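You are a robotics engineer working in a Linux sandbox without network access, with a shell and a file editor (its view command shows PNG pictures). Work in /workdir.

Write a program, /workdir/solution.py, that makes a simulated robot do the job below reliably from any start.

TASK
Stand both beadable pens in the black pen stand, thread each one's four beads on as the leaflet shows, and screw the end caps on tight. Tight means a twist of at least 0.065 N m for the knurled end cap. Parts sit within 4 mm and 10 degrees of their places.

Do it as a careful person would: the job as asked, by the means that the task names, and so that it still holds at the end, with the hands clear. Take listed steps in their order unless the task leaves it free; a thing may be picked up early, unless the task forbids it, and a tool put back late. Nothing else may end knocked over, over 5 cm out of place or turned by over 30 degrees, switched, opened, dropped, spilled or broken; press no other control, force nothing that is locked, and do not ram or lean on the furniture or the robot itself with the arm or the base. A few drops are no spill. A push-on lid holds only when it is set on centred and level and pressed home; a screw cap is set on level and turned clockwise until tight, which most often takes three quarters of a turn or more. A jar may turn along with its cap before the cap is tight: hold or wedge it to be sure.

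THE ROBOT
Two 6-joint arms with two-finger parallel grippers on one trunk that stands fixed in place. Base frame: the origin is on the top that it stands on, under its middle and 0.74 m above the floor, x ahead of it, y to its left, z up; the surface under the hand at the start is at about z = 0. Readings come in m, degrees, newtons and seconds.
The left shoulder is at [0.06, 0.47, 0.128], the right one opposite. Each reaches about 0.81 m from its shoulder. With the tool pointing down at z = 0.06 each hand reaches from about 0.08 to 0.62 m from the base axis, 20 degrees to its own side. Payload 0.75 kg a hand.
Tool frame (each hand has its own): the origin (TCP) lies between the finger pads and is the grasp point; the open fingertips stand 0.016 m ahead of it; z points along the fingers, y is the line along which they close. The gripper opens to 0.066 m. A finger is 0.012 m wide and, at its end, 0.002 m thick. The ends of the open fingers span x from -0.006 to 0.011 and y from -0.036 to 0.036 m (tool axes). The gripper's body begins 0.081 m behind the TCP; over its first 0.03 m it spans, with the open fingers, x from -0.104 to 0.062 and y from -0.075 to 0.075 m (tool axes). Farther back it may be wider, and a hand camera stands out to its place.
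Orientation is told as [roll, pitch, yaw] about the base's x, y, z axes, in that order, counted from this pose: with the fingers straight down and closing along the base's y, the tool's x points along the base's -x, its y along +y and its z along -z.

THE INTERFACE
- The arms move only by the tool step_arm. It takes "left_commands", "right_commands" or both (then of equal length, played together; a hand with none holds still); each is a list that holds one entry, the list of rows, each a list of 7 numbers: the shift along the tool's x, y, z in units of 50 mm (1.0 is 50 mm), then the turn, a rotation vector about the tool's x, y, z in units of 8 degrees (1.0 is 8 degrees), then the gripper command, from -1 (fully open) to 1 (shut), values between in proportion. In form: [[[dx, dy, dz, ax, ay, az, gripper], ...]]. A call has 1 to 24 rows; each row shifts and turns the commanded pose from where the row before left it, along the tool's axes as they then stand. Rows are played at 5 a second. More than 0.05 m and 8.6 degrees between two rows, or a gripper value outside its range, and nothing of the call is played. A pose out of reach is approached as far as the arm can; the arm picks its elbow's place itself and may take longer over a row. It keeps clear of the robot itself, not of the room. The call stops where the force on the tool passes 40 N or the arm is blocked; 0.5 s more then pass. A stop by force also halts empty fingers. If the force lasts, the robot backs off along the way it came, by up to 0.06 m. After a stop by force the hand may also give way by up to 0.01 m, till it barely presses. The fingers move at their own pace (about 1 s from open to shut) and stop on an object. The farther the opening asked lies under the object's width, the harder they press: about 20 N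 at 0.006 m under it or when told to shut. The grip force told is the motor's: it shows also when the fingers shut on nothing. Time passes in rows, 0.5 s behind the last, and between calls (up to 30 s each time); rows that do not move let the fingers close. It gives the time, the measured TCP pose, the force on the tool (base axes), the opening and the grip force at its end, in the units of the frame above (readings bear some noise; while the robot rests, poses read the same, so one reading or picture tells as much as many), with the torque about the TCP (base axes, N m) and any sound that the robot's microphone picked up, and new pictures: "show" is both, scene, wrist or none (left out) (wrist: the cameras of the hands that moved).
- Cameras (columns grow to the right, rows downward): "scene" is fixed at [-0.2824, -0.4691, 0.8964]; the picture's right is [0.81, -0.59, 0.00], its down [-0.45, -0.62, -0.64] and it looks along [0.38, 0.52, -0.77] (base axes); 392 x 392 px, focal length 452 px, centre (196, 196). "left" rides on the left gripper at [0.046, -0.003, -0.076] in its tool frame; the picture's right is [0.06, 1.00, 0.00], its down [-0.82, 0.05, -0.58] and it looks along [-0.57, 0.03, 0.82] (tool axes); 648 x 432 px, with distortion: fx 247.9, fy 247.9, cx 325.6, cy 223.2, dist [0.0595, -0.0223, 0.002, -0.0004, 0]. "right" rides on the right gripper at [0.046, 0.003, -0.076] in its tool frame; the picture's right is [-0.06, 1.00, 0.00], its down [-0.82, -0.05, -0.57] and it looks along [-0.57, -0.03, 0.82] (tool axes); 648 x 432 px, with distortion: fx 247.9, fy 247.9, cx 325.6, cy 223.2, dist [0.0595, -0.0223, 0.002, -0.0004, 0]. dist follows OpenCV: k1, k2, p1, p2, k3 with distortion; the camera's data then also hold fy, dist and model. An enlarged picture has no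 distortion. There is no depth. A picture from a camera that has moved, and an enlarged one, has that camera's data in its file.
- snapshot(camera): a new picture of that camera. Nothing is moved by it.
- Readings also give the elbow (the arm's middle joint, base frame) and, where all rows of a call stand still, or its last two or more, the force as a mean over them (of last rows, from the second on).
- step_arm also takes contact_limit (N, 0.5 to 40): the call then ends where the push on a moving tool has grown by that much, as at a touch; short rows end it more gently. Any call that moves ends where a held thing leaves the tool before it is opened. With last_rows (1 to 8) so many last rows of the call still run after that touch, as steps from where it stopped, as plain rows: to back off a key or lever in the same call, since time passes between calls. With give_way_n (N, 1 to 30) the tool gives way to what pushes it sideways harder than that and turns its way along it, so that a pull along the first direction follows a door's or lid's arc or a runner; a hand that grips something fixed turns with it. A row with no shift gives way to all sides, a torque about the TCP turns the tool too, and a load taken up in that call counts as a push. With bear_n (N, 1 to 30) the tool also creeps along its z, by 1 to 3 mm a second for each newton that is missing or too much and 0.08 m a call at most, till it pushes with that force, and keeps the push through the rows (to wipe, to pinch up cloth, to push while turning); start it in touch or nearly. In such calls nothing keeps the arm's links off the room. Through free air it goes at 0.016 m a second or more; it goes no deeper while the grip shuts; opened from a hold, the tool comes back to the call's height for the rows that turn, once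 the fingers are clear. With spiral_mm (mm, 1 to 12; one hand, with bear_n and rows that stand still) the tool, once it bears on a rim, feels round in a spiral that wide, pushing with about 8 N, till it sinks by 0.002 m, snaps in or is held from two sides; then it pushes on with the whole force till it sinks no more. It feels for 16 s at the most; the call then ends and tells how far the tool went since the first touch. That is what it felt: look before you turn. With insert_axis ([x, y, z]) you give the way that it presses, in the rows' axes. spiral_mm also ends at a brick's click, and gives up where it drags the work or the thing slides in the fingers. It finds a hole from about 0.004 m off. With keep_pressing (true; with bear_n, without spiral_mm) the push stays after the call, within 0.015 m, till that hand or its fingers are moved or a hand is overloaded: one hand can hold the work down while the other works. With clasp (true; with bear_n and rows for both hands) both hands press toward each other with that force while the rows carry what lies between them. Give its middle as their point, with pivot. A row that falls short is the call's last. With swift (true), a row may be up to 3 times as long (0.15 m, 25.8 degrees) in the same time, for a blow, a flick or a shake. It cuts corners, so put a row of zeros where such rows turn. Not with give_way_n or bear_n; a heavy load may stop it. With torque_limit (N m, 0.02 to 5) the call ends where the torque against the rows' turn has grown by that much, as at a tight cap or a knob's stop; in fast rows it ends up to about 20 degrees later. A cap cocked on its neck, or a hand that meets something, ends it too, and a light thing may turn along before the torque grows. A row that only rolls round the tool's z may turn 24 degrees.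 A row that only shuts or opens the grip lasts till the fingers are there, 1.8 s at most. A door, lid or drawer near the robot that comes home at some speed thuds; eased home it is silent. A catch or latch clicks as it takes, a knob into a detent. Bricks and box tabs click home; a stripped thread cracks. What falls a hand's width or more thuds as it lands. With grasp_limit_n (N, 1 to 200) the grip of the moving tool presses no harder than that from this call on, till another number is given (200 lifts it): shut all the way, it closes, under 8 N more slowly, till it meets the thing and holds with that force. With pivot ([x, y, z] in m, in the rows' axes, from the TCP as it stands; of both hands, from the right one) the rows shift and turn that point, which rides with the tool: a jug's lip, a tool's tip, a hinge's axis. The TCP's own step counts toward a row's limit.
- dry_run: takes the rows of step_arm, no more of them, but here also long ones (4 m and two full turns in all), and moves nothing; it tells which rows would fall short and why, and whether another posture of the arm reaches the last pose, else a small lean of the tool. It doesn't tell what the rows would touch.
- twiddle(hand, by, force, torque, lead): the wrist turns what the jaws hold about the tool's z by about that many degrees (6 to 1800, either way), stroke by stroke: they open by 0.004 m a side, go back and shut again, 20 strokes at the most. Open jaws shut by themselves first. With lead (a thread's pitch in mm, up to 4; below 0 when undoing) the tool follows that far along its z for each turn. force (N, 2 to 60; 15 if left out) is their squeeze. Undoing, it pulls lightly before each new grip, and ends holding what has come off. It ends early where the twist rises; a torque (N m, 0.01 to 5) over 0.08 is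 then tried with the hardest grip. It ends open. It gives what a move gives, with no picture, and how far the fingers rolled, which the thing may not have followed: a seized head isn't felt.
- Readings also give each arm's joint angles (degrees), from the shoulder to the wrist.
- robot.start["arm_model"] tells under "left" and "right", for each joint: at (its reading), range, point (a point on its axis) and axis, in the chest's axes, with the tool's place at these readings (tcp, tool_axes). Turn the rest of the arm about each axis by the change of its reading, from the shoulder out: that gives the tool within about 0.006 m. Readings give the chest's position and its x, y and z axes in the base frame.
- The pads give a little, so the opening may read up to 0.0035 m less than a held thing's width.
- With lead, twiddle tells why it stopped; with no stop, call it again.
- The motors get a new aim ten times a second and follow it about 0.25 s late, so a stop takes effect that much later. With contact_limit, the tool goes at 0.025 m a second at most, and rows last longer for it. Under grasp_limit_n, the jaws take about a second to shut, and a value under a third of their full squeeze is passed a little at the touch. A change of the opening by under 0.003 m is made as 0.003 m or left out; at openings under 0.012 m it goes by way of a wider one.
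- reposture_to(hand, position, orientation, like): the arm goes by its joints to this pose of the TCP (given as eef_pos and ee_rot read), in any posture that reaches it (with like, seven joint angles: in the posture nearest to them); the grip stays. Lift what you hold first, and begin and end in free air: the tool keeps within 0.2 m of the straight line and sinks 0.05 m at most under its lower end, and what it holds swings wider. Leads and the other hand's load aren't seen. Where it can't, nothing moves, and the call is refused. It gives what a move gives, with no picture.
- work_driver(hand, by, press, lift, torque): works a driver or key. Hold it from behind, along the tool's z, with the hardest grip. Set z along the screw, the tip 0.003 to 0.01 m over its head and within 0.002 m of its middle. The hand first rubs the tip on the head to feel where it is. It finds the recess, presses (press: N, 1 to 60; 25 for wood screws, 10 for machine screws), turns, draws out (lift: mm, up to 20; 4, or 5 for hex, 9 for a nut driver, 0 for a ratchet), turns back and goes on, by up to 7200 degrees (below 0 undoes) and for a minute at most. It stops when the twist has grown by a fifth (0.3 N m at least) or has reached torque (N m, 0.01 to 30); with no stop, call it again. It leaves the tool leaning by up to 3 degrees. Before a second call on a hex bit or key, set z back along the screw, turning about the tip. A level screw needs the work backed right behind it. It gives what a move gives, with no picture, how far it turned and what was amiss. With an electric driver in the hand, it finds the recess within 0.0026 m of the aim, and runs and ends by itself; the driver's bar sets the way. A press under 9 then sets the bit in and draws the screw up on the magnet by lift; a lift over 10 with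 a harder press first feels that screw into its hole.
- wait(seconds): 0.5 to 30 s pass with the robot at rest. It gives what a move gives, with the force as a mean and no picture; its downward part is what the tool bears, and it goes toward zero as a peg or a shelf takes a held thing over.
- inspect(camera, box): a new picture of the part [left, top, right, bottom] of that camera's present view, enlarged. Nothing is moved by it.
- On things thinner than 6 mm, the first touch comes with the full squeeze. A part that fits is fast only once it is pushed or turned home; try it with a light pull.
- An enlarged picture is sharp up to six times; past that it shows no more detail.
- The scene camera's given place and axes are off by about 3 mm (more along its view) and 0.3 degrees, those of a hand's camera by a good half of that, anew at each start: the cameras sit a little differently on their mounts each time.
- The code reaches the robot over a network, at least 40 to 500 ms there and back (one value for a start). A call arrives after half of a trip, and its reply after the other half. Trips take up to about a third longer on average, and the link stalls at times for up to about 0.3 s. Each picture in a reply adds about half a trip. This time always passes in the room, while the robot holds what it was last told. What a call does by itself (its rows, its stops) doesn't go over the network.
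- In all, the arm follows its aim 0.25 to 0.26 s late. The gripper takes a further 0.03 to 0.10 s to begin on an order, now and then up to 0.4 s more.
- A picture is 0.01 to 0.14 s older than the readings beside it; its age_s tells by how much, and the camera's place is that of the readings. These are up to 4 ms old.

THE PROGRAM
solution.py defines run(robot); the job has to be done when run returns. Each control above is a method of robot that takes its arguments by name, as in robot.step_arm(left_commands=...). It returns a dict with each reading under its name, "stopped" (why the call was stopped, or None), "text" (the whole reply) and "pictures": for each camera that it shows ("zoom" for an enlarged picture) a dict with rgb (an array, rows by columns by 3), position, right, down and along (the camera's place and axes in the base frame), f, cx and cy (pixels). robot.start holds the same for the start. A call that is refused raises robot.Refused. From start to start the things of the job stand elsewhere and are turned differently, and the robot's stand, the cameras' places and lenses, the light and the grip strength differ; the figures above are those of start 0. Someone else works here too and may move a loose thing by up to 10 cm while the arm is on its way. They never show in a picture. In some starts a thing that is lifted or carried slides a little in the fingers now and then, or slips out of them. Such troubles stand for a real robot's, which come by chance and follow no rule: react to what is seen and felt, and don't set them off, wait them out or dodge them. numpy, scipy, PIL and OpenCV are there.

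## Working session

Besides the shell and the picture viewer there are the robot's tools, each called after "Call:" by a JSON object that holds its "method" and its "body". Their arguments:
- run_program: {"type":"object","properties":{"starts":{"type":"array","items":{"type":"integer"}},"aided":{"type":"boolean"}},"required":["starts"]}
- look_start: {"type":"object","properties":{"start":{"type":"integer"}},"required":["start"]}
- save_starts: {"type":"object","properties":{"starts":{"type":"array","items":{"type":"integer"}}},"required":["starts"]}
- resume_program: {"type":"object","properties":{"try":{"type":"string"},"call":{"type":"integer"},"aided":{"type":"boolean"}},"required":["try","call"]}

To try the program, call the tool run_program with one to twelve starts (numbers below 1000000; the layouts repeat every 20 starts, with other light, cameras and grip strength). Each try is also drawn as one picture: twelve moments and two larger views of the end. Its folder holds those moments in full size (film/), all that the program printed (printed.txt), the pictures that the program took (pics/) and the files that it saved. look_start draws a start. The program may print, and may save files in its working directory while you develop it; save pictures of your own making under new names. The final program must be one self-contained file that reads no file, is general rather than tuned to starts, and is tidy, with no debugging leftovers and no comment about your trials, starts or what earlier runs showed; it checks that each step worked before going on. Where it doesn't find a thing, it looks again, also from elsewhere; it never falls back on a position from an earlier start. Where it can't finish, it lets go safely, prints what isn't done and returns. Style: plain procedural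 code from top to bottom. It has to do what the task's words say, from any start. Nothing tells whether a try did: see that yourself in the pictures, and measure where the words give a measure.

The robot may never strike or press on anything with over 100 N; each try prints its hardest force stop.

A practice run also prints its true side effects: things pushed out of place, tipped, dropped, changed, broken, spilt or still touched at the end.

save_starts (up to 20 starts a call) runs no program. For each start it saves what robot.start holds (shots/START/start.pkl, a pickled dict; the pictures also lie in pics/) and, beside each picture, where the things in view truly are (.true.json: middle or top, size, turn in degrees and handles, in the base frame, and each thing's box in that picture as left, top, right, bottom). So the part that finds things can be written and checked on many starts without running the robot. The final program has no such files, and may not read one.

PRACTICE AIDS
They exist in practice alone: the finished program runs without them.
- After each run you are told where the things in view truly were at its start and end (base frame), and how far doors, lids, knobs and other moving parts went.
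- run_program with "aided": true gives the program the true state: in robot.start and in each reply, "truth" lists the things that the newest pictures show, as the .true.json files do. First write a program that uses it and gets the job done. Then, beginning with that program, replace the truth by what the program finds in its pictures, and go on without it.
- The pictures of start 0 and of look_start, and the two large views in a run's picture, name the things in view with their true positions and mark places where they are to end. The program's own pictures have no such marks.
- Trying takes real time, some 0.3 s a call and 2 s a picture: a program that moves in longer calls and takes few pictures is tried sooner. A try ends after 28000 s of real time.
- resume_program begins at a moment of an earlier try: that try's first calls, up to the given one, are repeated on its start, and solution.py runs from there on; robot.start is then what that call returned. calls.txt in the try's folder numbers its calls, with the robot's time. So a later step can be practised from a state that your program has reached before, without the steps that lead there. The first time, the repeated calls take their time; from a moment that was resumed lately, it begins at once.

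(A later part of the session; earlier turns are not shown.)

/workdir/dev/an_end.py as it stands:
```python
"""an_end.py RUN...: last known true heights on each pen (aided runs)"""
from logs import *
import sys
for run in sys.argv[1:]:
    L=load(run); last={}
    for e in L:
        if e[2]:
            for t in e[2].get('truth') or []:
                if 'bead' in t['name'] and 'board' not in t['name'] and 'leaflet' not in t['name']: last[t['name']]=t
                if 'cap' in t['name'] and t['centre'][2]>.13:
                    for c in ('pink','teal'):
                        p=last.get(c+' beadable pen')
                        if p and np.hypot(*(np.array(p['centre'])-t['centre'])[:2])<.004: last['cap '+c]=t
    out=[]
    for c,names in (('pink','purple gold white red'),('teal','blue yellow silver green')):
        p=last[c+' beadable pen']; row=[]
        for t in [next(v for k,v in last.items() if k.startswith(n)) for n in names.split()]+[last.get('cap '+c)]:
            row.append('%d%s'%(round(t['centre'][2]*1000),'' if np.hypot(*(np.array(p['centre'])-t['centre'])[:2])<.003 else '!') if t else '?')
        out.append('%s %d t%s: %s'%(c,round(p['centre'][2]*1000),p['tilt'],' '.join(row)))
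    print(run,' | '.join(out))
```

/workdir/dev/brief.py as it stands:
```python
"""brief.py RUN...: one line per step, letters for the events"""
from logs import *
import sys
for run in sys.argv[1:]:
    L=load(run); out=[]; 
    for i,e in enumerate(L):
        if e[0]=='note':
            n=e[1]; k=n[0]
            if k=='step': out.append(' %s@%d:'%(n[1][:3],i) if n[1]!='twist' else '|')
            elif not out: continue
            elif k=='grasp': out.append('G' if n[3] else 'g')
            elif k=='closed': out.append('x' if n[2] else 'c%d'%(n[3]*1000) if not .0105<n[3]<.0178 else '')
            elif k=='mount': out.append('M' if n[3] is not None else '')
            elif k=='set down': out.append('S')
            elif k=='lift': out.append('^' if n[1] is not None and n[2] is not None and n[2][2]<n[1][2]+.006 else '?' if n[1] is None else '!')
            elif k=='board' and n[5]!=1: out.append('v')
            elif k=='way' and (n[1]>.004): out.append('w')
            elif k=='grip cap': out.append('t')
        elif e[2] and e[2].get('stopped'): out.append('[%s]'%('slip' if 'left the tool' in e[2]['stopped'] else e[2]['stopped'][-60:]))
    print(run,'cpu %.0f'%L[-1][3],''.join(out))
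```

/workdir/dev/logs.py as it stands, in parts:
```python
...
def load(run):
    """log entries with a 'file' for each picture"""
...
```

Call:
{"method": "run_program", "body": {"starts": [1030,1050,1070,1090,1110,1046,1047,1048,1049,1051,1063,1057], "aided": true}}

```text
start 1030: the program ran to its end; ended at 1300 s after 916 calls; force stops 0; side effects: none; picture: runs/050_start1030/film.png
truly, at the start (base frame, m): black pen stand middle [0.246, -0.069, 0.024], turned 112.0 degrees; pink beadable pen middle [0.258, 0.135, 0.078], turned -90.0 degrees; purple round bead middle [0.303, -0.279, 0.008], turned 24.0 degrees; gold spacer bead middle [0.297, 0.046, 0.004], turned -73.0 degrees; white faceted bead middle [0.127, -0.218, 0.013], turned 93.0 degrees; red round bead middle [0.234, 0.094, 0.014], turned 177.0 degrees; teal beadable pen middle [0.258, -0.245, 0.078], turned -90.0 degrees; blue round bead middle [0.173, 0.045, 0.008], turned -6.0 degrees; yellow faceted bead middle [0.193, 0.103, 0.013], turned -158.0 degrees; silver spacer bead middle [0.138, -0.277, 0.01], turned 1.0 degrees; green round bead middle [0.221, -0.187, 0.014], turned 179.0 degrees; knurled end cap middle [0.122, -0.336, 0.007], turned 179.0 degrees; bead board middle [0.2, -0.245, 0.025], turned -90.0 degrees; beaded pens leaflet middle [0.443, -0.162, 0.133], turned -90.0 degrees; pink t-shirt middle [0.462, -0.511, 0.026], its own corners (two of the hem, then the upper outer ends) [[0.48, -0.518, 0.001], [0.446, -0.46, 0.001], [0.424, -0.424, 0.005], [0.529, -0.584, 0.001]], the middle of its top edge [0.462, -0.396, 0.001], 24% lying open; folded teal t-shirt middle [0.396, 0.828, 0.031], turned -89.0 degrees
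truly, at the end (base frame, m): black pen stand middle [0.246, -0.069, 0.024], turned 112.0 degrees; pink beadable pen middle [0.231, -0.032, 0.076], turned -161.0 degrees; purple round bead middle [0.232, -0.032, 0.089], turned -98.0 degrees; gold spacer bead middle [0.231, -0.032, 0.101], turned -178.0 degrees; white faceted bead middle [0.231, -0.032, 0.112], turned 91.0 degrees; red round bead middle [0.231, -0.032, 0.127], turned 153.0 degrees; teal beadable pen middle [0.261, -0.106, 0.076], turned -70.0 degrees; blue round bead middle [0.261, -0.106, 0.089], turned -63.0 degrees; yellow faceted bead middle [0.261, -0.106, 0.104], turned -163.0 degrees; green round bead middle [0.261, -0.106, 0.127], turned -46.0 degrees; knurled end cap middle [0.231, -0.032, 0.142], turned 25.0 degrees; knurled end cap middle [0.261, -0.106, 0.142], turned -91.0 degrees; pink t-shirt middle [0.462, -0.511, 0.026], its own corners (two of the hem, then the upper outer ends) [[0.48, -0.518, 0.001], [0.446, -0.46, 0.001], [0.424, -0.424, 0.005], [0.529, -0.584, 0.001]], the middle of its top edge [0.462, -0.396, 0.001], 24% lying open; bead board middle [0.2, -0.246, 0.025], turned -90.0 degrees; beaded pens leaflet middle [0.443, -0.162, 0.133], turned -90.0 degrees
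Both pens are beaded and their caps are tight.

start 1050: the program ran to its end; ended at 1468 s after 1071 calls; force stops 0; side effects: none; picture: runs/050_start1050/film.png
truly, at the start (base frame, m): black pen stand middle [0.246, -0.069, 0.024], turned 112.0 degrees; pink beadable pen middle [0.258, 0.135, 0.078], turned -90.0 degrees; purple round bead middle [0.303, -0.279, 0.008], turned 24.0 degrees; gold spacer bead middle [0.297, 0.046, 0.004], turned -73.0 degrees; white faceted bead middle [0.127, -0.218, 0.013], turned 93.0 degrees; red round bead middle [0.234, 0.094, 0.014], turned 177.0 degrees; teal beadable pen middle [0.258, -0.245, 0.078], turned -90.0 degrees; blue round bead middle [0.173, 0.045, 0.008], turned -6.0 degrees; yellow faceted bead middle [0.193, 0.103, 0.013], turned -157.0 degrees; silver spacer bead middle [0.138, -0.277, 0.01], turned 1.0 degrees; green round bead middle [0.221, -0.187, 0.014], turned 179.0 degrees; knurled end cap middle [0.289, 0.122, 0.013], turned -172.0 degrees; knurled end cap middle [0.122, -0.336, 0.007], turned 179.0 degrees; beaded pens leaflet middle [0.443, -0.162, 0.133], turned -90.0 degrees; pink t-shirt middle [0.462, -0.511, 0.026], its own corners (two of the hem, then the upper outer ends) [[0.48, -0.518, 0.001], [0.446, -0.46, 0.001], [0.424, -0.424, 0.005], [0.529, -0.584, 0.001]], the middle of its top edge [0.462, -0.396, 0.001], 24% lying open; bead board middle [0.2, -0.245, 0.025], turned -90.0 degrees
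truly, at the end (base frame, m): black pen stand middle [0.246, -0.069, 0.024], turned 112.0 degrees; pink beadable pen middle [0.231, -0.032, 0.076], turned -158.0 degrees; purple round bead middle [0.231, -0.032, 0.089], turned -60.0 degrees; gold spacer bead middle [0.231, -0.032, 0.101], turned 179.0 degrees; white faceted bead middle [0.231, -0.032, 0.112], turned 119.0 degrees; red round bead middle [0.231, -0.032, 0.127], turned -158.0 degrees; teal beadable pen middle [0.261, -0.106, 0.076], turned -72.0 degrees; blue round bead middle [0.261, -0.106, 0.089], turned -29.0 degrees; yellow faceted bead middle [0.261, -0.106, 0.104], turned 24.0 degrees; silver spacer bead middle [0.261, -0.106, 0.115], turned 126.0 degrees; green round bead middle [0.261, -0.106, 0.127], turned -148.0 degrees; knurled end cap middle [0.231, -0.032, 0.142], turned -85.0 degrees; knurled end cap middle [0.261, -0.106, 0.142], turned -107.0 degrees; pink t-shirt middle [0.462, -0.511, 0.026], its own corners (two of the hem, then the upper outer ends) [[0.48, -0.518, 0.001], [0.446, -0.46, 0.001], [0.424, -0.424, 0.005], [0.529, -0.584, 0.001]], the middle of its top edge [0.462, -0.396, 0.001], 24% lying open; bead board middle [0.202, -0.246, 0.025], turned -90.0 degrees; beaded pens leaflet middle [0.443, -0.162, 0.133], turned -90.0 degrees
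Both pens are beaded and their caps are tight.

start 1070: the program ran to its end; ended at 1146 s after 846 calls; force stops 0; side effects: none; picture: runs/050_start1070/film.png
truly, at the start (base frame, m): black pen stand middle [0.246, -0.069, 0.024], turned 112.0 degrees; pink beadable pen middle [0.258, 0.135, 0.078], turned -90.0 degrees; purple round bead middle [0.303, -0.279, 0.008], turned 24.0 degrees; gold spacer bead middle [0.297, 0.046, 0.004], turned -73.0 degrees; white faceted bead middle [0.127, -0.218, 0.013], turned 93.0 degrees; red round bead middle [0.234, 0.094, 0.014], turned 177.0 degrees; teal beadable pen middle [0.258, -0.245, 0.078], turned -90.0 degrees; blue round bead middle [0.173, 0.045, 0.008], turned -6.0 degrees; yellow faceted bead middle [0.193, 0.103, 0.013], turned -157.0 degrees; silver spacer bead middle [0.138, -0.277, 0.01], turned 1.0 degrees; green round bead middle [0.221, -0.187, 0.014], turned 179.0 degrees; knurled end cap middle [0.289, 0.122, 0.013], turned -172.0 degrees; knurled end cap middle [0.122, -0.336, 0.007], turned 179.0 degrees; bead board middle [0.2, -0.245, 0.025], turned -90.0 degrees; beaded pens leaflet middle [0.443, -0.162, 0.133], turned -90.0 degrees; folded teal t-shirt middle [0.396, 0.828, 0.031], turned -89.0 degrees
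truly, at the end (base frame, m): black pen stand middle [0.246, -0.069, 0.024], turned 112.0 degrees; pink beadable pen middle [0.231, -0.032, 0.076], turned -160.0 degrees; purple round bead middle [0.232, -0.032, 0.089], turned -89.0 degrees; gold spacer bead middle [0.231, -0.032, 0.101], turned 161.0 degrees; white faceted bead middle [0.231, -0.032, 0.112], turned 71.0 degrees; red round bead middle [0.232, -0.032, 0.127], turned 160.0 degrees; teal beadable pen middle [0.261, -0.106, 0.076], turned -72.0 degrees; blue round bead middle [0.261, -0.106, 0.089], turned -31.0 degrees; yellow faceted bead middle [0.261, -0.106, 0.104], turned -169.0 degrees; silver spacer bead middle [0.261, -0.106, 0.115], turned 154.0 degrees; green round bead middle [0.261, -0.107, 0.127], turned -48.0 degrees; knurled end cap middle [0.231, -0.032, 0.142], turned -15.0 degrees; knurled end cap middle [0.261, -0.106, 0.142], turned -76.0 degrees; pink t-shirt middle [0.462, -0.511, 0.026], its own corners (two of the hem, then the upper outer ends) [[0.48, -0.518, 0.001], [0.446, -0.46, 0.001], [0.424, -0.424, 0.005], [0.529, -0.584, 0.001]], the middle of its top edge [0.462, -0.396, 0.001], 24% lying open; bead board middle [0.199, -0.247, 0.025], turned -91.0 degrees; beaded pens leaflet middle [0.443, -0.162, 0.133], turned -90.0 degrees
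Both pens are beaded and their caps are tight.

start 1090: the program ran to its end; ended at 1110 s after 874 calls; force stops 0; side effects: none; picture: runs/050_start1090/film.png
truly, at the start (base frame, m): black pen stand middle [0.246, -0.069, 0.024], turned 112.0 degrees; pink beadable pen middle [0.258, 0.135, 0.078], turned -90.0 degrees; purple round bead middle [0.303, -0.279, 0.008], turned 24.0 degrees; gold spacer bead middle [0.297, 0.046, 0.004], turned -73.0 degrees; white faceted bead middle [0.127, -0.218, 0.013], turned 93.0 degrees; red round bead middle [0.234, 0.094, 0.014], turned 177.0 degrees; teal beadable pen middle [0.258, -0.245, 0.078], turned -90.0 degrees; blue round bead middle [0.173, 0.045, 0.008], turned -6.0 degrees; yellow faceted bead middle [0.193, 0.103, 0.013], turned -157.0 degrees; silver spacer bead middle [0.138, -0.277, 0.01], turned 1.0 degrees; green round bead middle [0.221, -0.187, 0.014], turned 179.0 degrees; knurled end cap middle [0.289, 0.122, 0.013], turned -172.0 degrees; knurled end cap middle [0.122, -0.337, 0.007], turned 179.0 degrees; beaded pens leaflet middle [0.443, -0.163, 0.133], turned -90.0 degrees; bead board middle [0.2, -0.245, 0.025], turned -90.0 degrees; folded teal t-shirt middle [0.397, 0.828, 0.031], turned -90.0 degrees
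truly, at the end (base frame, m): black pen stand middle [0.246, -0.069, 0.024], turned 112.0 degrees; pink beadable pen middle [0.231, -0.032, 0.076], turned -160.0 degrees; purple round bead middle [0.231, -0.031, 0.089], turned -81.0 degrees; gold spacer bead middle [0.231, -0.032, 0.101], turned -176.0 degrees; white faceted bead middle [0.231, -0.032, 0.112], turned 76.0 degrees; red round bead middle [0.231, -0.031, 0.127], turned 153.0 degrees; teal beadable pen middle [0.261, -0.106, 0.076], turned -72.0 degrees; blue round bead middle [0.261, -0.106, 0.089], turned -24.0 degrees; yellow faceted bead middle [0.261, -0.106, 0.104], turned -153.0 degrees; silver spacer bead middle [0.261, -0.106, 0.115], turned 127.0 degrees; green round bead middle [0.261, -0.106, 0.127], turned -43.0 degrees; knurled end cap middle [0.231, -0.032, 0.142], turned -88.0 degrees; knurled end cap middle [0.261, -0.106, 0.142], turned -85.0 degrees; pink t-shirt middle [0.462, -0.511, 0.026], its own corners (two of the hem, then the upper outer ends) [[0.48, -0.518, 0.001], [0.446, -0.46, 0.001], [0.424, -0.424, 0.005], [0.529, -0.584, 0.001]], the middle of its top edge [0.461, -0.396, 0.001], 24% lying open; bead board middle [0.2, -0.246, 0.025], turned -90.0 degrees; beaded pens leaflet middle [0.443, -0.163, 0.133], turned -90.0 degrees
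Both pens are beaded and their caps are tight.

start 1110: the program ran to its end; ended at 1289 s after 818 calls; force stops 0; side effects: none; picture: runs/050_start1110/film.png
truly, at the start (base frame, m): black pen stand middle [0.246, -0.069, 0.024], turned 112.0 degrees; pink beadable pen middle [0.258, 0.135, 0.078], turned -90.0 degrees; purple round bead middle [0.303, -0.279, 0.008], turned 24.0 degrees; white faceted bead middle [0.127, -0.218, 0.013], turned 93.0 degrees; red round bead middle [0.234, 0.094, 0.014], turned 177.0 degrees; teal beadable pen middle [0.258, -0.245, 0.078], turned -90.0 degrees; blue round bead middle [0.173, 0.045, 0.008], turned -6.0 degrees; yellow faceted bead middle [0.193, 0.103, 0.013], turned -157.0 degrees; pink t-shirt middle [0.462, -0.511, 0.026], its own corners (two of the hem, then the upper outer ends) [[0.48, -0.518, 0.001], [0.446, -0.46, 0.001], [0.424, -0.424, 0.005], [0.529, -0.584, 0.001]], the middle of its top edge [0.462, -0.396, 0.001], 24% lying open; beaded pens leaflet middle [0.443, -0.162, 0.133], turned -90.0 degrees; bead board middle [0.2, -0.245, 0.025], turned -90.0 degrees; folded teal t-shirt middle [0.396, 0.828, 0.031], turned -89.0 degrees; folded purple t-shirt middle [0.403, 0.829, 0.01], turned -91.0 degrees
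truly, at the end (base frame, m): black pen stand middle [0.246, -0.069, 0.024], turned 112.0 degrees; pink beadable pen middle [0.231, -0.032, 0.076], turned -160.0 degrees; purple round bead middle [0.231, -0.031, 0.089], turned -101.0 degrees; gold spacer bead middle [0.231, -0.031, 0.101], turned 159.0 degrees; white faceted bead middle [0.231, -0.031, 0.112], turned 100.0 degrees; red round bead middle [0.231, -0.031, 0.127], turned 170.0 degrees; teal beadable pen middle [0.261, -0.106, 0.076], turned -69.0 degrees; knurled end cap middle [0.261, -0.106, 0.142], turned 96.0 degrees; knurled end cap middle [0.231, -0.032, 0.142], turned -98.0 degrees; pink t-shirt middle [0.462, -0.511, 0.026], its own corners (two of the hem, then the upper outer ends) [[0.48, -0.518, 0.001], [0.446, -0.46, 0.001], [0.424, -0.424, 0.005], [0.529, -0.584, 0.001]], the middle of its top edge [0.462, -0.396, 0.001], 24% lying open; bead board middle [0.2, -0.246, 0.025], turned -90.0 degrees; beaded pens leaflet middle [0.443, -0.162, 0.133], turned -90.0 degrees
Both pens are beaded and their caps are tight.

start 1046: the program ran to its end; ended at 1608 s after 1066 calls; force stops 0; side effects: none; picture: runs/050_start1046/film.png
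truly, at the start (base frame, m): black pen stand middle [0.221, -0.011, 0.024], turned -87.0 degrees; pink beadable pen middle [0.258, 0.185, 0.078], turned -90.0 degrees; purple round bead middle [0.116, -0.245, 0.014], turned -79.0 degrees; gold spacer bead middle [0.237, 0.222, 0.01], turned -164.0 degrees; white faceted bead middle [0.13, -0.153, 0.013], turned 34.0 degrees; red round bead middle [0.203, 0.202, 0.014], turned -21.0 degrees; teal beadable pen middle [0.258, -0.195, 0.078], turned -90.0 degrees; blue round bead middle [0.165, 0.192, 0.014], turned 94.0 degrees; yellow faceted bead middle [0.189, 0.274, 0.007], turned 106.0 degrees; silver spacer bead middle [0.217, -0.106, 0.007], turned -5.0 degrees; green round bead middle [0.272, -0.149, 0.014], turned -35.0 degrees; knurled end cap middle [0.231, 0.094, 0.007], turned 3.0 degrees; knurled end cap middle [0.101, -0.214, 0.007], turned -178.0 degrees; beaded pens leaflet middle [0.432, -0.111, 0.133], turned -93.0 degrees; bead board middle [0.2, 0.185, 0.025], turned -90.0 degrees; bead board middle [0.2, -0.195, 0.025], turned -90.0 degrees
truly, at the end (base frame, m): black pen stand middle [0.222, -0.011, 0.024], turned -87.0 degrees; pink beadable pen middle [0.219, 0.029, 0.076], turned -179.0 degrees; purple round bead middle [0.22, 0.029, 0.089], turned 172.0 degrees; gold spacer bead middle [0.219, 0.028, 0.101], turned -155.0 degrees; white faceted bead middle [0.22, 0.028, 0.112], turned -112.0 degrees; red round bead middle [0.22, 0.028, 0.127], turned 0.0 degrees; teal beadable pen middle [0.224, -0.051, 0.076], turned -89.0 degrees; yellow faceted bead middle [0.225, -0.051, 0.104], turned -99.0 degrees; green round bead middle [0.224, -0.052, 0.127], turned 110.0 degrees; knurled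 end cap middle [0.224, -0.051, 0.142], turned -94.0 degrees; knurled end cap middle [0.219, 0.029, 0.142], turned 28.0 degrees; pink t-shirt middle [0.462, -0.461, 0.026], its own corners (two of the hem, then the upper outer ends) [[0.48, -0.468, 0.001], [0.446, -0.41, 0.001], [0.424, -0.374, 0.005], [0.529, -0.534, 0.001]], the middle of its top edge [0.462, -0.346, 0.001], 24% lying open; bead board middle [0.199, 0.186, 0.025], turned -90.0 degrees; bead board middle [0.2, -0.187, 0.025], turned -91.0 degrees
Both pens are beaded and their caps are tight.

start 1047: the program ran to its end; ended at 980 s after 786 calls; force stops 0; side effects: none; picture: runs/050_start1047/film.png
truly, at the start (base frame, m): black pen stand middle [0.157, 0.002, 0.024], turned -88.0 degrees; pink beadable pen middle [0.208, 0.185, 0.078], turned -90.0 degrees; purple round bead middle [0.083, -0.319, 0.008], turned -4.0 degrees; gold spacer bead middle [0.168, 0.098, 0.007], turned 77.0 degrees; white faceted bead middle [0.17, -0.123, 0.013], turned -90.0 degrees; red round bead middle [0.082, 0.25, 0.014], turned 128.0 degrees; teal beadable pen middle [0.208, -0.195, 0.078], turned -90.0 degrees; blue round bead middle [0.267, 0.197, 0.008], turned 156.0 degrees; yellow faceted bead middle [0.073, 0.17, 0.013], turned -166.0 degrees; silver spacer bead middle [0.234, -0.137, 0.01], turned -42.0 degrees; green round bead middle [0.198, -0.295, 0.008], turned 85.0 degrees; knurled end cap middle [0.25, 0.099, 0.007], turned 167.0 degrees; knurled end cap middle [0.098, -0.19, 0.013], turned 98.0 degrees; beaded pens leaflet middle [0.429, -0.057, 0.133], turned -89.0 degrees; bead board middle [0.15, 0.185, 0.025], turned -90.0 degrees; bead board middle [0.15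, -0.195, 0.025], turned -90.0 degrees
truly, at the end (base frame, m): black pen stand middle [0.157, 0.002, 0.024], turned -88.0 degrees; pink beadable pen middle [0.156, 0.042, 0.076], turned -179.0 degrees; purple round bead middle [0.156, 0.041, 0.089], turned -99.0 degrees; gold spacer bead middle [0.155, 0.042, 0.101], turned -18.0 degrees; white faceted bead middle [0.156, 0.042, 0.112], turned -174.0 degrees; red round bead middle [0.156, 0.042, 0.127], turned 122.0 degrees; teal beadable pen middle [0.159, -0.038, 0.076], turned -88.0 degrees; blue round bead middle [0.159, -0.037, 0.089], turned 138.0 degrees; silver spacer bead middle [0.159, -0.037, 0.115], turned 77.0 degrees; knurled end cap middle [0.156, 0.042, 0.142], turned 136.0 degrees; knurled end cap middle [0.159, -0.038, 0.142], turned 81.0 degrees; pink t-shirt middle [0.412, -0.461, 0.026], its own corners (two of the hem, then the upper outer ends) [[0.43, -0.468, 0.001], [0.396, -0.41, 0.001], [0.374, -0.374, 0.005], [0.479, -0.534, 0.001]], the middle of its top edge [0.412, -0.346, 0.001], 24% lying open; bead board middle [0.149, -0.199, 0.025], turned -90.0 degrees; bead board middle [0.15, 0.187, 0.025], turned -90.0 degrees
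Both pens are beaded and their caps are tight.

start 1048: the program ran to its end; ended at 870 s after 706 calls; force stops 0; side effects: none; picture: runs/050_start1048/film.png
truly, at the start (base frame, m): black pen stand middle [0.222, -0.006, 0.024], turned -87.0 degrees; pink beadable pen middle [0.258, 0.185, 0.078], turned -90.0 degrees; purple round bead middle [0.257, -0.087, 0.008], turned -147.0 degrees; gold spacer bead middle [0.277, 0.263, 0.01], turned 100.0 degrees; white faceted bead middle [0.219, -0.284, 0.007], turned 44.0 degrees; red round bead middle [0.117, 0.225, 0.014], turned 61.0 degrees; teal beadable pen middle [0.258, -0.195, 0.078], turned -90.0 degrees; blue round bead middle [0.216, 0.279, 0.008], turned -40.0 degrees; yellow faceted bead middle [0.227, 0.152, 0.013], turned 170.0 degrees; silver spacer bead middle [0.273, -0.268, 0.01], turned -44.0 degrees; green round bead middle [0.19, -0.222, 0.014], turned 112.0 degrees; knurled end cap middle [0.248, 0.097, 0.007], turned -18.0 degrees; knurled end cap middle [0.144, -0.217, 0.013], turned -96.0 degrees; beaded pens leaflet middle [0.46, 0.044, 0.133], turned -79.0 degrees; bead board middle [0.2, 0.185, 0.025], turned -90.0 degrees; bead board middle [0.2, -0.195, 0.025], turned -90.0 degrees
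truly, at the end (base frame, m): black pen stand middle [0.222, -0.006, 0.024], turned -87.0 degrees; pink beadable pen middle [0.22, 0.034, 0.076], turned -179.0 degrees; purple round bead middle [0.22, 0.034, 0.089], turned -136.0 degrees; gold spacer bead middle [0.221, 0.034, 0.101], turned 117.0 degrees; white faceted bead middle [0.221, 0.034, 0.112], turned -164.0 degrees; red round bead middle [0.221, 0.034, 0.127], turned 83.0 degrees; teal beadable pen middle [0.224, -0.046, 0.076], turned -88.0 degrees; blue round bead middle [0.224, -0.047, 0.089], turned 7.0 degrees; yellow faceted bead middle [0.224, -0.047, 0.104], turned 42.0 degrees; silver spacer bead middle [0.224, -0.046, 0.115], turned 14.0 degrees; green round bead middle [0.224, -0.047, 0.127], turned 42.0 degrees; knurled end cap middle [0.224, -0.046, 0.142], turned 28.0 degrees; knurled end cap middle [0.22, 0.034, 0.142], turned 8.0 degrees; pink t-shirt middle [0.462, -0.461, 0.026], its own corners (two of the hem, then the upper outer ends) [[0.48, -0.468, 0.001], [0.446, -0.41, 0.001], [0.424, -0.374, 0.005], [0.529, -0.534, 0.001]], the middle of its top edge [0.461, -0.346, 0.001], 24% lying open; bead board middle [0.2, -0.195, 0.025], turned -90.0 degrees; bead board middle [0.2, 0.185, 0.025], turned -90.0 degrees
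Both pens are beaded and their caps are tight.

start 1049: the program ran to its end; ended at 1151 s after 886 calls; force stops 0; side effects: none; picture: runs/050_start1049/film.png
truly, at the start (base frame, m): black pen stand middle [0.177, 0.004, 0.024], turned -99.0 degrees; pink beadable pen middle [0.208, 0.185, 0.078], turned -90.0 degrees; gold spacer bead middle [0.172, 0.239, 0.01], turned -132.0 degrees; white faceted bead middle [0.173, -0.18, 0.013], turned 130.0 degrees; red round bead middle [0.13, 0.26, 0.014], turned -173.0 degrees; teal beadable pen middle [0.208, -0.195, 0.078], turned -90.0 degrees; blue round bead middle [0.133, 0.199, 0.014], turned -172.0 degrees; yellow faceted bead middle [0.229, 0.274, 0.007], turned 164.0 degrees; green round bead middle [0.2, -0.12, 0.014], turned -146.0 degrees; knurled end cap middle [0.228, 0.121, 0.013], turned 112.0 degrees; knurled end cap middle [0.051, -0.249, 0.007], turned -111.0 degrees; pink t-shirt middle [0.412, -0.461, 0.026], its own corners (two of the hem, then the upper outer ends) [[0.43, -0.468, 0.001], [0.396, -0.41, 0.001], [0.374, -0.374, 0.005], [0.479, -0.534, 0.001]], the middle of its top edge [0.411, -0.346, 0.001], 24% lying open; bead board middle [0.15, -0.195, 0.025], turned -90.0 degrees
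truly, at the end (base frame, m): black pen stand middle [0.177, 0.004, 0.024], turned -99.0 degrees; pink beadable pen middle [0.183, 0.043, 0.076], turned 167.0 degrees; purple round bead middle [0.183, 0.044, 0.089], turned -140.0 degrees; gold spacer bead middle [0.183, 0.044, 0.101], turned -146.0 degrees; white faceted bead middle [0.183, 0.044, 0.112], turned -140.0 degrees; red round bead middle [0.183, 0.044, 0.127], turned 178.0 degrees; teal beadable pen middle [0.17, -0.036, 0.076], turned -103.0 degrees; knurled end cap middle [0.17, -0.036, 0.142], turned -172.0 degrees; knurled end cap middle [0.183, 0.043, 0.142], turned 107.0 degrees; pink t-shirt middle [0.412, -0.461, 0.026], its own corners (two of the hem, then the upper outer ends) [[0.43, -0.468, 0.001], [0.396, -0.41, 0.001], [0.374, -0.374, 0.005], [0.479, -0.534, 0.001]], the middle of its top edge [0.411, -0.346, 0.001], 24% lying open; bead board middle [0.151, -0.195, 0.025], turned -91.0 degrees; bead board middle [0.15, 0.186, 0.025], turned -90.0 degrees
Both pens are beaded and their caps are tight.

start 1051: the program ran to its end; ended at 1445 s after 1252 calls; force stops 0; side effects: none; picture: runs/050_start1051/film.png
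truly, at the start (base frame, m): black pen stand middle [0.214, -0.047, 0.024], turned -88.0 degrees; pink beadable pen middle [0.258, 0.135, 0.078], turned -90.0 degrees; purple round bead middle [0.194, -0.209, 0.014], turned -49.0 degrees; gold spacer bead middle [0.289, 0.108, 0.01], turned 5.0 degrees; white faceted bead middle [0.178, -0.247, 0.013], turned -147.0 degrees; red round bead middle [0.152, 0.186, 0.014], turned -138.0 degrees; teal beadable pen middle [0.258, -0.245, 0.078], turned -90.0 degrees; blue round bead middle [0.101, 0.12, 0.008], turned 11.0 degrees; yellow faceted bead middle [0.231, 0.098, 0.013], turned -58.0 degrees; silver spacer bead middle [0.297, -0.272, 0.004], turned -167.0 degrees; green round bead middle [0.15, -0.208, 0.014], turned 51.0 degrees; knurled end cap middle [0.193, 0.175, 0.013], turned -105.0 degrees; knurled end cap middle [0.14, -0.297, 0.013], turned -90.0 degrees; bead board middle [0.2, -0.245, 0.025], turned -90.0 degrees; folded teal t-shirt middle [0.397, 0.828, 0.031], turned -90.0 degrees; folded purple t-shirt middle [0.404, 0.829, 0.01], turned -91.0 degrees
truly, at the end (base frame, m): black pen stand middle [0.214, -0.047, 0.024], turned -88.0 degrees; pink beadable pen middle [0.212, -0.007, 0.076], turned -178.0 degrees; purple round bead middle [0.212, -0.007, 0.089], turned -43.0 degrees; white faceted bead middle [0.212, -0.007, 0.112], turned 134.0 degrees; red round bead middle [0.212, -0.007, 0.127], turned -19.0 degrees; teal beadable pen middle [0.215, -0.087, 0.076], turned -89.0 degrees; blue round bead middle [0.215, -0.087, 0.089], turned -107.0 degrees; yellow faceted bead middle [0.215, -0.087, 0.104], turned -73.0 degrees; green round bead middle [0.215, -0.088, 0.127], turned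 6.0 degrees; knurled end cap middle [0.213, -0.011, 0.146], turned 137.0 degrees; knurled end cap middle [0.215, -0.087, 0.142], turned 114.0 degrees; pink t-shirt middle [0.462, -0.511, 0.026], its own corners (two of the hem, then the upper outer ends) [[0.48, -0.518, 0.001], [0.446, -0.46, 0.001], [0.424, -0.424, 0.005], [0.529, -0.584, 0.001]], the middle of its top edge [0.461, -0.396, 0.001], 24% lying open; bead board middle [0.197, -0.247, 0.025], turned -90.0 degrees
A part could not be found, taken or put in its place.
Not done: putting the cap on the pink pen
Not done: tightening the cap of the pink pen

start 1063: the program ran to its end; ended at 1085 s after 715 calls; force stops 0; side effects: none; picture: runs/050_start1063/film.png
truly, at the start (base frame, m): black pen stand middle [0.157, -0.042, 0.024], turned -101.0 degrees; pink beadable pen middle [0.208, 0.135, 0.078], turned -90.0 degrees; purple round bead middle [0.15, -0.222, 0.014], turned 45.0 degrees; white faceted bead middle [0.142, -0.317, 0.013], turned 165.0 degrees; teal beadable pen middle [0.208, -0.245, 0.078], turned -90.0 degrees; blue round bead middle [0.104, 0.102, 0.014], turned 31.0 degrees; yellow faceted bead middle [0.227, 0.078, 0.013], turned 121.0 degrees; silver spacer bead middle [0.234, -0.178, 0.01], turned -80.0 degrees; green round bead middle [0.035, -0.191, 0.008], turned -115.0 degrees; knurled end cap middle [0.176, 0.081, 0.013], turned 149.0 degrees; knurled end cap middle [0.137, -0.263, 0.013], turned 96.0 degrees; beaded pens leaflet middle [0.397, -0.183, 0.133], turned -98.0 degrees; pink t-shirt middle [0.413, -0.511, 0.026], its own corners (two of the hem, then the upper outer ends) [[0.43, -0.518, 0.001], [0.396, -0.46, 0.001], [0.374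, -0.424, 0.006], [0.479, -0.584, 0.001]], the middle of its top edge [0.412, -0.396, 0.005], 24% lying open; bead board middle [0.15, -0.245, 0.025], turned -90.0 degrees; folded teal t-shirt middle [0.346, 0.828, 0.031], turned -89.0 degrees; folded purple t-shirt middle [0.353, 0.829, 0.01], turned -91.0 degrees
truly, at the end (base frame, m): black pen stand middle [0.157, -0.042, 0.024], turned -101.0 degrees; pink beadable pen middle [0.164, -0.003, 0.076], turned 166.0 degrees; purple round bead middle [0.164, -0.003, 0.089], turned 125.0 degrees; gold spacer bead middle [0.164, -0.002, 0.101], turned 77.0 degrees; white faceted bead middle [0.165, -0.002, 0.112], turned -45.0 degrees; red round bead middle [0.165, -0.002, 0.127], turned 145.0 degrees; teal beadable pen middle [0.15, -0.081, 0.076], turned 76.0 degrees; blue round bead middle [0.15, -0.082, 0.089], turned 28.0 degrees; yellow faceted bead middle [0.149, -0.082, 0.104], turned 81.0 degrees; green round bead middle [0.149, -0.082, 0.127], turned -151.0 degrees; knurled end cap middle [0.15, -0.081, 0.142], turned -31.0 degrees; knurled end cap middle [0.164, -0.003, 0.142], turned 24.0 degrees; pink t-shirt middle [0.413, -0.511, 0.026], its own corners (two of the hem, then the upper outer ends) [[0.43, -0.518, 0.001], [0.396, -0.46, 0.001], [0.374, -0.424, 0.006], [0.479, -0.584, 0.001]], the middle of its top edge [0.412, -0.396, 0.005], 24% lying open; bead board middle [0.149, -0.246, 0.025], turned -90.0 degrees; beaded pens leaflet middle [0.397, -0.183, 0.133], turned -98.0 degrees
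Both pens are beaded and their caps are tight.

start 1057: the program ran to its end; ended at 1124 s after 801 calls; force stops 0; side effects: none; picture: runs/050_start1057/film.png
truly, at the start (base frame, m): black pen stand middle [0.232, 0.002, 0.024], turned -76.0 degrees; pink beadable pen middle [0.258, 0.185, 0.078], turned -90.0 degrees; purple round bead middle [0.25, -0.244, 0.014], turned 176.0 degrees; gold spacer bead middle [0.219, 0.106, 0.01], turned -77.0 degrees; white faceted bead middle [0.177, -0.26, 0.013], turned -25.0 degrees; red round bead middle [0.33, 0.118, 0.008], turned -10.0 degrees; teal beadable pen middle [0.258, -0.195, 0.078], turned -90.0 degrees; blue round bead middle [0.175, 0.203, 0.014], turned 89.0 degrees; yellow faceted bead middle [0.283, 0.274, 0.007], turned -19.0 degrees; silver spacer bead middle [0.199, -0.223, 0.01], turned 47.0 degrees; green round bead middle [0.253, -0.145, 0.014], turned 37.0 degrees; knurled end cap middle [0.256, 0.124, 0.013], turned 179.0 degrees; beaded pens leaflet middle [0.475, -0.067, 0.133], turned -102.0 degrees; bead board middle [0.2, 0.185, 0.025], turned -90.0 degrees; pink t-shirt middle [0.462, -0.461, 0.026], its own corners (two of the hem, then the upper outer ends) [[0.48, -0.468, 0.001], [0.446, -0.41, 0.001], [0.424, -0.374, 0.005], [0.529, -0.534, 0.001]], the middle of its top edge [0.461, -0.346, 0.001], 24% lying open; bead board middle [0.2, -0.195, 0.025], turned -90.0 degrees
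truly, at the end (base frame, m): black pen stand middle [0.232, 0.002, 0.024], turned -76.0 degrees; pink beadable pen middle [0.223, 0.041, 0.076], turned -169.0 degrees; purple round bead middle [0.223, 0.041, 0.089], turned 90.0 degrees; gold spacer bead middle [0.223, 0.041, 0.101], turned 147.0 degrees; white faceted bead middle [0.223, 0.041, 0.112], turned -99.0 degrees; red round bead middle [0.223, 0.041, 0.127], turned -16.0 degrees; teal beadable pen middle [0.241, -0.037, 0.076], turned -81.0 degrees; blue round bead middle [0.242, -0.037, 0.089], turned -59.0 degrees; yellow faceted bead middle [0.241, -0.038, 0.104], turned -7.0 degrees; silver spacer bead middle [0.241, -0.038, 0.115], turned 95.0 degrees; green round bead middle [0.241, -0.038, 0.127], turned 166.0 degrees; knurled end cap middle [0.223, 0.041, 0.142], turned 5.0 degrees; knurled end cap middle [0.241, -0.037, 0.142], turned 54.0 degrees; pink t-shirt middle [0.462, -0.461, 0.026], its own corners (two of the hem, then the upper outer ends) [[0.48, -0.468, 0.001], [0.446, -0.41, 0.001], [0.424, -0.374, 0.005], [0.529, -0.534, 0.001]], the middle of its top edge [0.461, -0.346, 0.001], 24% lying open; bead board middle [0.199, -0.194, 0.025], turned -90.0 degrees; bead board middle [0.199, 0.187, 0.025], turned -90.0 degrees
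Both pens are beaded and their caps are tight.
```

```bash
cd /workdir/dev; python3 brief.py $(cd ../runs; ls -d 050_*) | cut -c1-330; python3 an_end.py $(cd ../runs; ls -d 050_*) | cut -c1-200 | head -14;  python3 an_law.py $(cd ../runs; ls -d 050_*) | cut -c1-200 | head -14
```

```text
050_start1030 cpu 107  pin@131:GM tea@202:GM blu@278:GM pur@363:GM yel@431:G[slip]vG[slip]vG^M gol@679:GM sil@754:GM whi@828:GM gre@896:GM red@971:GM cap@1046:GSGSGM|tttt cap@1390:vGSvGM|tttt
050_start1046 cpu 230  pin@129:GM tea@196:GM blu@264:GM pur@335:GM yel@403:GM gol@482:GM sil@574:vvvvvvvvvvvvvvvvvvvvvvvvvvvvvvGSGM whi@1314:G^M gre@1389:GM red@1460:G^M cap@1538:GSGSGM|tttt cap@1859:GM|tttt
050_start1047 cpu 101  pin@133:GM tea@210:GM blu@301:GvGM pur@424:GSGM yel@541:GM gol@613:GM sil@697:GM whi@775:GM gre@852:GM red@922:G^M cap@1008:G^MM|ttttt cap@1280:GM|tttt
050_start1048 cpu 60  pin@129:GM tea@213:GM blu@281:GM pur@353:vvGM yel@465:GM gol@543:GM sil@616:GM whi@692:GM gre@759:G^M red@832:GM cap@904:GM|tttt cap@1148:GM|tttt
050_start1049 cpu 123  pin@130:GM tea@199:GM blu@273:GvGM pur@393:GM[slip]vGM yel@528:GM gol@604:GM sil@688:vvvvvvvvvGMM whi@1046:GM gre@1113:GM red@1184:GM cap@1256:GM|tttt cap@1478:GM|tttt
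050_start1050 cpu 117  pin@128:GM tea@215:GM blu@293:GM pur@369:GM yel@443:GMMMMSvGM gol@745:GM sil@820:GM whi@890:GM[slip]vG!vG!vG^MM gre@1179:GM red@1253:vGM cap@1375:GSGM|tttt cap@1656:vvvvvvGM|tttt
050_start1051 cpu 125  pin@134:GM tea@213:GM blu@289:GM pur@368:G^M yel@447:GM gol@541:GM sil@623:vGM whi@756:GM gre@820:GM red@897:G^M cap@983:G^M|tttt cap@1215:G^Mvvvvvvvvvvvvvvvvvvvvvvvvvvvvvvvvvvvvvvvvvvvvvvvvvvvv
050_start1057 cpu 67  pin@124:GM tea@196:GM blu@269:G^M pur@349:GM yel@431:GM gol@506:GM sil@596:G^M whi@679:GM gre@754:GM red@829:GM cap@908:GM[slip]GSGM|tttt cap@1229:vGSGM|tttt
050_start1063 cpu 55  pin@132:GM tea@201:GM blu@282:GM pur@367:G^M yel@440:GM gol@517:GM sil@593:GM whi@671:GM gre@742:GM red@815:GM cap@887:GM|tttt cap@1127:G^M|tttt
050_start1070 cpu 85  pin@132:GM tea@203:GM blu@280:GM pur@352:GM yel@424:G[slip]vG^M gol@601:GM sil@684:GM whi@758:GM gre@830:GM red@901:GM cap@980:GSGMM|tttt cap@1300:vGSGM|tttt
050_start1090 cpu 82  pin@130:GM tea@201:GM blu@271:GM pur@342:GM yel@412:G[slip]vG^M gol@579:GM sil@655:GM whi@733:GM gre@804:GM red@878:GM cap@957:GSGM|tttt cap@1235:vvvvvvGM|tttt
050_start1110 cpu 73  pin@129:GM tea@214:GM blu@283:GM pur@368:GM yel@442:GM gol@544:GM sil@637:GM whi@711:GM gre@783:GM red@868:vGM cap@995:GSGM|tttt cap@1301:GSGM|tttt
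050_start1030 pink 76 t0: 89 101 112 127 142 | teal 76 t0: 89 104 115 127 142
050_start1046 pink 76 t0: 89 101 112 127 142 | teal 76 t0: 89 104 115 127 142
050_start1047 pink 76 t0: 89 101 112 127 142 | teal 76 t0: 89 104 115 127 142
050_start1048 pink 76 t0: 89 101 112 127 142 | teal 76 t0: 89 104 115 127 142
050_start1049 pink 76 t0: 89 101 112 127 142 | teal 76 t0: 89 104 115 127 142
050_start1050 pink 76 t0: 89 101 112 127 142 | teal 76 t0: 89 104 115 127 142
050_start1051 pink 76 t0: 89 101 112 127 145 | teal 76 t0: 89 104 115 127 142
050_start1057 pink 76 t0: 89 101 112 127 142 | teal 76 t0: 89 104 115 127 142
050_start1063 pink 76 t0: 89 101 112 127 142 | teal 76 t0: 89 104 115 127 142
050_start1070 pink 76 t0: 89 101 112 127 142 | teal 76 t0: 89 104 115 127 142
050_start1090 pink 76 t0: 89 101 112 127 142 | teal 76 t0: 89 104 115 127 142
050_start1110 pink 76 t0: 89 101 112 127 142 | teal 76 t0: 89 104 115 127 142
1030 F25 998/3:6 1022/3:6 1046/4:3 1069/5:5 1090/6:9 1110/7:16 1118/7:17 1124/7:18
1030 F25 1031/4:7 1055/5:4 1079/6:4 1103/7:11 1111/7:15 1118/8:12 1125/8:17 1127/8:14
1046 F30 973/5:2 997/5:3 1021/5:6 1045/5:1 1069/5:6 1093/6:6 1116/7:15 1124/8:20
1046 F30 1004/3:1 1029/3:7 1053/3:2 1077/4:10 1085/4:8 1109/5:12 1117/6:19 1124/6:14
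1047 F34 1070/4:8 1078/5:7 1086/5:13 1093/5:10 1101/6:14 1098/3:- 1105/6:8 1114/7:16
1047 F34 1023/4:4 1047/4:6 1071/5:8 1095/6:10 1103/6:12 1111/7:13 1119/7:17 1127/8:16
1048 F26 992/3:1 1017/2:4 1041/2:3 1066/2:6 1089/3:8 1097/4:11 1105/4:14 1112/4:18
1048 F26 1013/3:6 1037/3:3 1061/4:5 1085/4:12 1093/4:8 1101/5:11 1109/6:16 1116/6:13
1049 F20 1031/3:4 1054/3:4 1078/4:9 1085/4:11 1091/5:10 1098/5:10 1106/6:14 1112/6:14
1049 F20 1013/3:5 1037/3:4 1060/4:4 1084/5:8 1091/5:7 1112/6:17 1117/7:13 1120/7:14
1050 F24 1085/6:12 1093/6:11 1100/7:10 1108/7:10 1114/7:11 1116/7:9 1116/7:8 1116/6:10
1050 F24 992/4:3 1018/4:4 1042/3:3 1067/3:5 1091/4:9 1098/5:9 1107/5:14 1114/5:18
1051 F31 1036/5:5 1060/5:7 1068/5:11 1076/5:8 1084/5:13 1092/5:6 1100/6:8 1108/7:11
1057 F33 1048/4:5 1071/5:8 1079/5:8 1087/6:7 1094/6:13 1102/7:11 1109/7:14 1115/8:17
```

```bash
cd /workdir/dev; python3 show.py 050_start1051 1215 1330 -,trim,way | cut -c1-200 | head -40; cat > an_t.py <<'EOF'
from logs import *
import sys
L=load(sys.argv[1]); lo,hi=int(sys.argv[2]),int(sys.argv[3]); key=sys.argv[4].split(','); near=[float(x) for x in sys.argv[5].split(',')] if len(sys.argv)>5 else None
for i in range(lo,hi):
    e=L[i]
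    if e[2]:
        r=e[2]; s='%d %s'%(i,e[0][:7])
        for n in ('left','right'):
            if n+'_commands' in e[1] or e[1].get('hand')==n: s+=' %s %s F%s w%.1f'%(n[0],np.round(np.array(r[n+'_eef_pos'])*1000,1).tolist(),r[n+'_force'],r[n+'_grip_width']*1000)
        for t in r.get('truth') or []:
            if any(k in t['name'] for k in key) and (near is None or np.hypot(t['centre'][0]-near[0],t['centre'][1]-near[1])<near[2]): s+=' | %s %s y%.0f t%.0f'%(t['name'][:6],np.round(np.array(t['centre'])*1000).astype(int).tolist(),t['yaw'],t['tilt'])
        print(s)
EOF
python3 an_t.py 050_start1051 1255 1312 cap,"pink bead" 0.212,-0.007,0.06
```

```text
1215 c618 t774 step cap pink
1216 c618 t774 grasp cap cost 0.00 left (192.5 175.3 24.2) yaw45 p-10 open 32
1224 c623 t783 sight cap moved (-1.4 1.0 3.2) t0/az-150->t3/az-123 score 47 share 0.63 cap
1233 c627 t788 closed cap False w13.0 (2.6 0.5 12.0) lean-8 skew1
1235 c628 t788 board left moved (1.9 2.2 -0.1) turned [-0.2  0.1 -0. ] share 1.00 score 1.00
1238 c630 t789 board left moved (0.2 0.2 0.1) turned [-0.3  0.2  0.1] share 0.94 score 1.00
1239 c630 t789 lift (192.3 177.8 -0.2) (190.6 175.7 -0.0)
1242 c632 t790 sight cap moved (-0.6 1.2 -1.1) t3/az-110->t4/az-122 score 31 share 0.89 cap
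1243 c632 t790 load cap (2.7 1.2 12.7) lean-8 skew0 w13.0
1245 c632 t790 mount cap left yaw-75 p-8 holds True
1254 c639 t799 pen pink n=3 (213.9 -8.7 46.6) t1/az-35 share 0.52 moved (-0.3 0.3 -0.9)
1256 c640 t799 sight cap moved (-1.3 -2.4 -0.9) t0/az71->t0/az-76 score 32 share 0.86 cap
1257 c640 t799 load cap (1.2 -0.7 13.0) lean-8 skew0 w13.0
1268 c645 t804 lower (0.6 0.4 -0.0) None w13.0 F[-0.4, -0.6, 0.0]
1278 c649 t807 lower (0.3 1.9 -1.2) None w13.0 F[1.4, -3.8, 4.5]
1294 c656 t813 lower (-0.7 1.3 -1.0) None w13.0 F[0.0, -1.4, 4.6]
1298 c658 t816 LOST cap (216.8 -11.5 181.1)
1302 c661 t818 sight cap moved (-0.0 -2.8 2.7) t1/az-35->t2/az-54 score 38 share 0.33 cap
1313 c668 t830 sight cap moved (-1.0 -2.7 3.0) t1/az-35->t2/az-66 score 15 share 0.28 cap
1314 c668 t830 sight cap moved (0.5 -0.1 0.9) t1/az-35->t2/az-14 score -14 share 0.25 cap
1315 c668 t830 sight cap moved (1.7 0.3 -3.3) t1/az-35->t2/az-17 score 4 share 0.27 None
1324 c673 t841 board left moved (0.8 -1.7 -0.4) turned [0.3 0.3 0.1] share 1.00 score 0.71
1326 c674 t841 spot (255.9 137.9) cap -23
1328 c675 t841 spot (244.9 127.9) cap -26
1330 c676 t841 spot (277.9 206.9) cap -18
cpu 125 pictures 587
1255 inspect | pink b [213, -7, 76] y-177 t0 | knurle [212, -12, 173] y136 t3
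1258 step_ar l [212.3, -11.4, 171.0] F[1.2, -3.9, 0.2] w13.0 | pink b [213, -7, 76] y-177 t0 | knurle [214, -10, 155] y136 t3
1260 step_ar l [212.8, -12.4, 167.0] F[-0.1, -2.1, 4.1] w13.0 | pink b [213, -8, 76] y-177 t1 | knurle [215, -11, 151] y136 t3
1262 step_ar l [212.4, -10.7, 167.1] F[-1.4, 1.6, 0.2] w13.0 | pink b [213, -7, 76] y-177 t1 | knurle [214, -9, 151] y136 t4
1264 step_ar l [212.4, -10.7, 167.2] F[0.0, 2.4, 0.6] w13.0 | pink b [213, -7, 76] y-177 t0 | knurle [214, -9, 151] y136 t4
1266 step_ar l [211.8, -11.9, 167.2] F[-0.4, -0.6, 0.0] w13.0 | pink b [213, -7, 76] y-177 t0 | knurle [213, -11, 151] y136 t3
1270 step_ar l [213.2, -13.1, 162.6] F[0.7, -4.2, 5.0] w13.0 | pink b [212, -6, 76] y-178 t2 | knurle [214, -10, 148] y135 t32
1272 step_ar l [212.7, -13.2, 162.3] F[0.9, -3.7, 4.0] w13.0 | pink b [212, -5, 76] y-179 t3 | knurle [214, -10, 148] y135 t34
1274 step_ar l [212.2, -13.3, 162.3] F[1.9, -3.4, 3.3] w13.0 | pink b [212, -5, 76] y-178 t3 | knurle [213, -10, 148] y135 t34
1276 step_ar l [211.9, -13.2, 161.4] F[1.4, -3.8, 4.5] w13.0 | pink b [212, -5, 76] y-178 t3 | knurle [213, -10, 147] y135 t36
1280 step_ar l [212.0, -13.5, 161.0] F[0.4, -3.7, 3.8] w13.0 | pink b [212, -5, 76] y-178 t3 | knurle [213, -10, 147] y135 t38
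1282 step_ar l [212.2, -13.4, 159.7] F[1.3, -5.1, 4.6] w13.0 | pink b [212, -5, 76] y-178 t4 | knurle [213, -10, 146] y136 t43
1284 step_ar l [212.2, -13.4, 159.4] F[1.2, -6.1, 4.6] w13.0 | pink b [212, -5, 76] y-178 t4 | knurle [213, -10, 146] y136 t44
1286 step_ar l [212.3, -13.5, 159.3] F[1.9, -4.9, 3.7] w13.0 | pink b [212, -5, 77] y-178 t4 | knurle [213, -10, 146] y136 t44
1288 step_ar l [212.2, -13.8, 158.8] F[0.8, -7.4, 4.6] w13.0 | pink b [212, -5, 77] y-178 t3 | knurle [213, -10, 145] y137 t47
1290 step_ar l [211.7, -12.0, 159.9] F[0.1, 0.7, 0.6] w13.0 | pink b [212, -6, 76] y-178 t3 | knurle [213, -8, 147] y137 t48
1292 step_ar l [212.6, -12.6, 158.7] F[0.0, -1.4, 4.6] w13.0 | pink b [213, -6, 76] y-178 t1 | knurle [214, -9, 145] y138 t48
1295 step_ar l [212.6, -12.3, 158.8] F[1.1, -0.7, 0.4] w29.9 | pink b [212, -7, 76] y-178 t0 | knurle [213, -11, 146] y137 t44
1296 step_ar l [213.2, -14.2, 182.1] F[-0.3, 0.4, -2.3] w29.9 | pink b [212, -7, 76] y-178 t0 | knurle [213, -11, 146] y137 t44
1299 step_ar l [213.1, -13.8, 182.5] F[0.2, -0.1, -0.2] w29.9 | pink b [212, -7, 76] y-178 t0 | knurle [213, -11, 146] y137 t44
1300 wait | pink b [212, -7, 76] y-178 t0 | knurle [213, -11, 146] y137 t44
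1301 inspect | pink b [212, -7, 76] y-178 t0 | knurle [213, -11, 146] y137 t44
1303 step_ar l [213.2, -13.8, 184.7] F[-0.3, 1.5, -0.8] w65.8 | pink b [212, -7, 76] y-178 t0 | knurle [213, -11, 146] y137 t44
1305 step_ar l [207.2, 39.6, 206.0] F[0.3, -2.4, 0.6] w65.8 | pink b [212, -7, 76] y-178 t0 | knurle [213, -11, 146] y137 t44
1306 inspect | pink b [212, -7, 76] y-178 t0 | knurle [213, -11, 146] y137 t44
1308 step_ar l [160.5, -8.8, 205.4] F[0.4, 4.0, -1.2] w65.8 | pink b [212, -7, 76] y-178 t0 | knurle [213, -11, 146] y137 t44
1309 inspect | pink b [212, -7, 76] y-178 t0 | knurle [213, -11, 146] y137 t44
1311 step_ar l [262.3, 1.0, 204.4] F[-1.4, 1.8, -0.4] w65.8 | pink b [212, -7, 76] y-178 t0 | knurle [213, -11, 146] y137 t44
```

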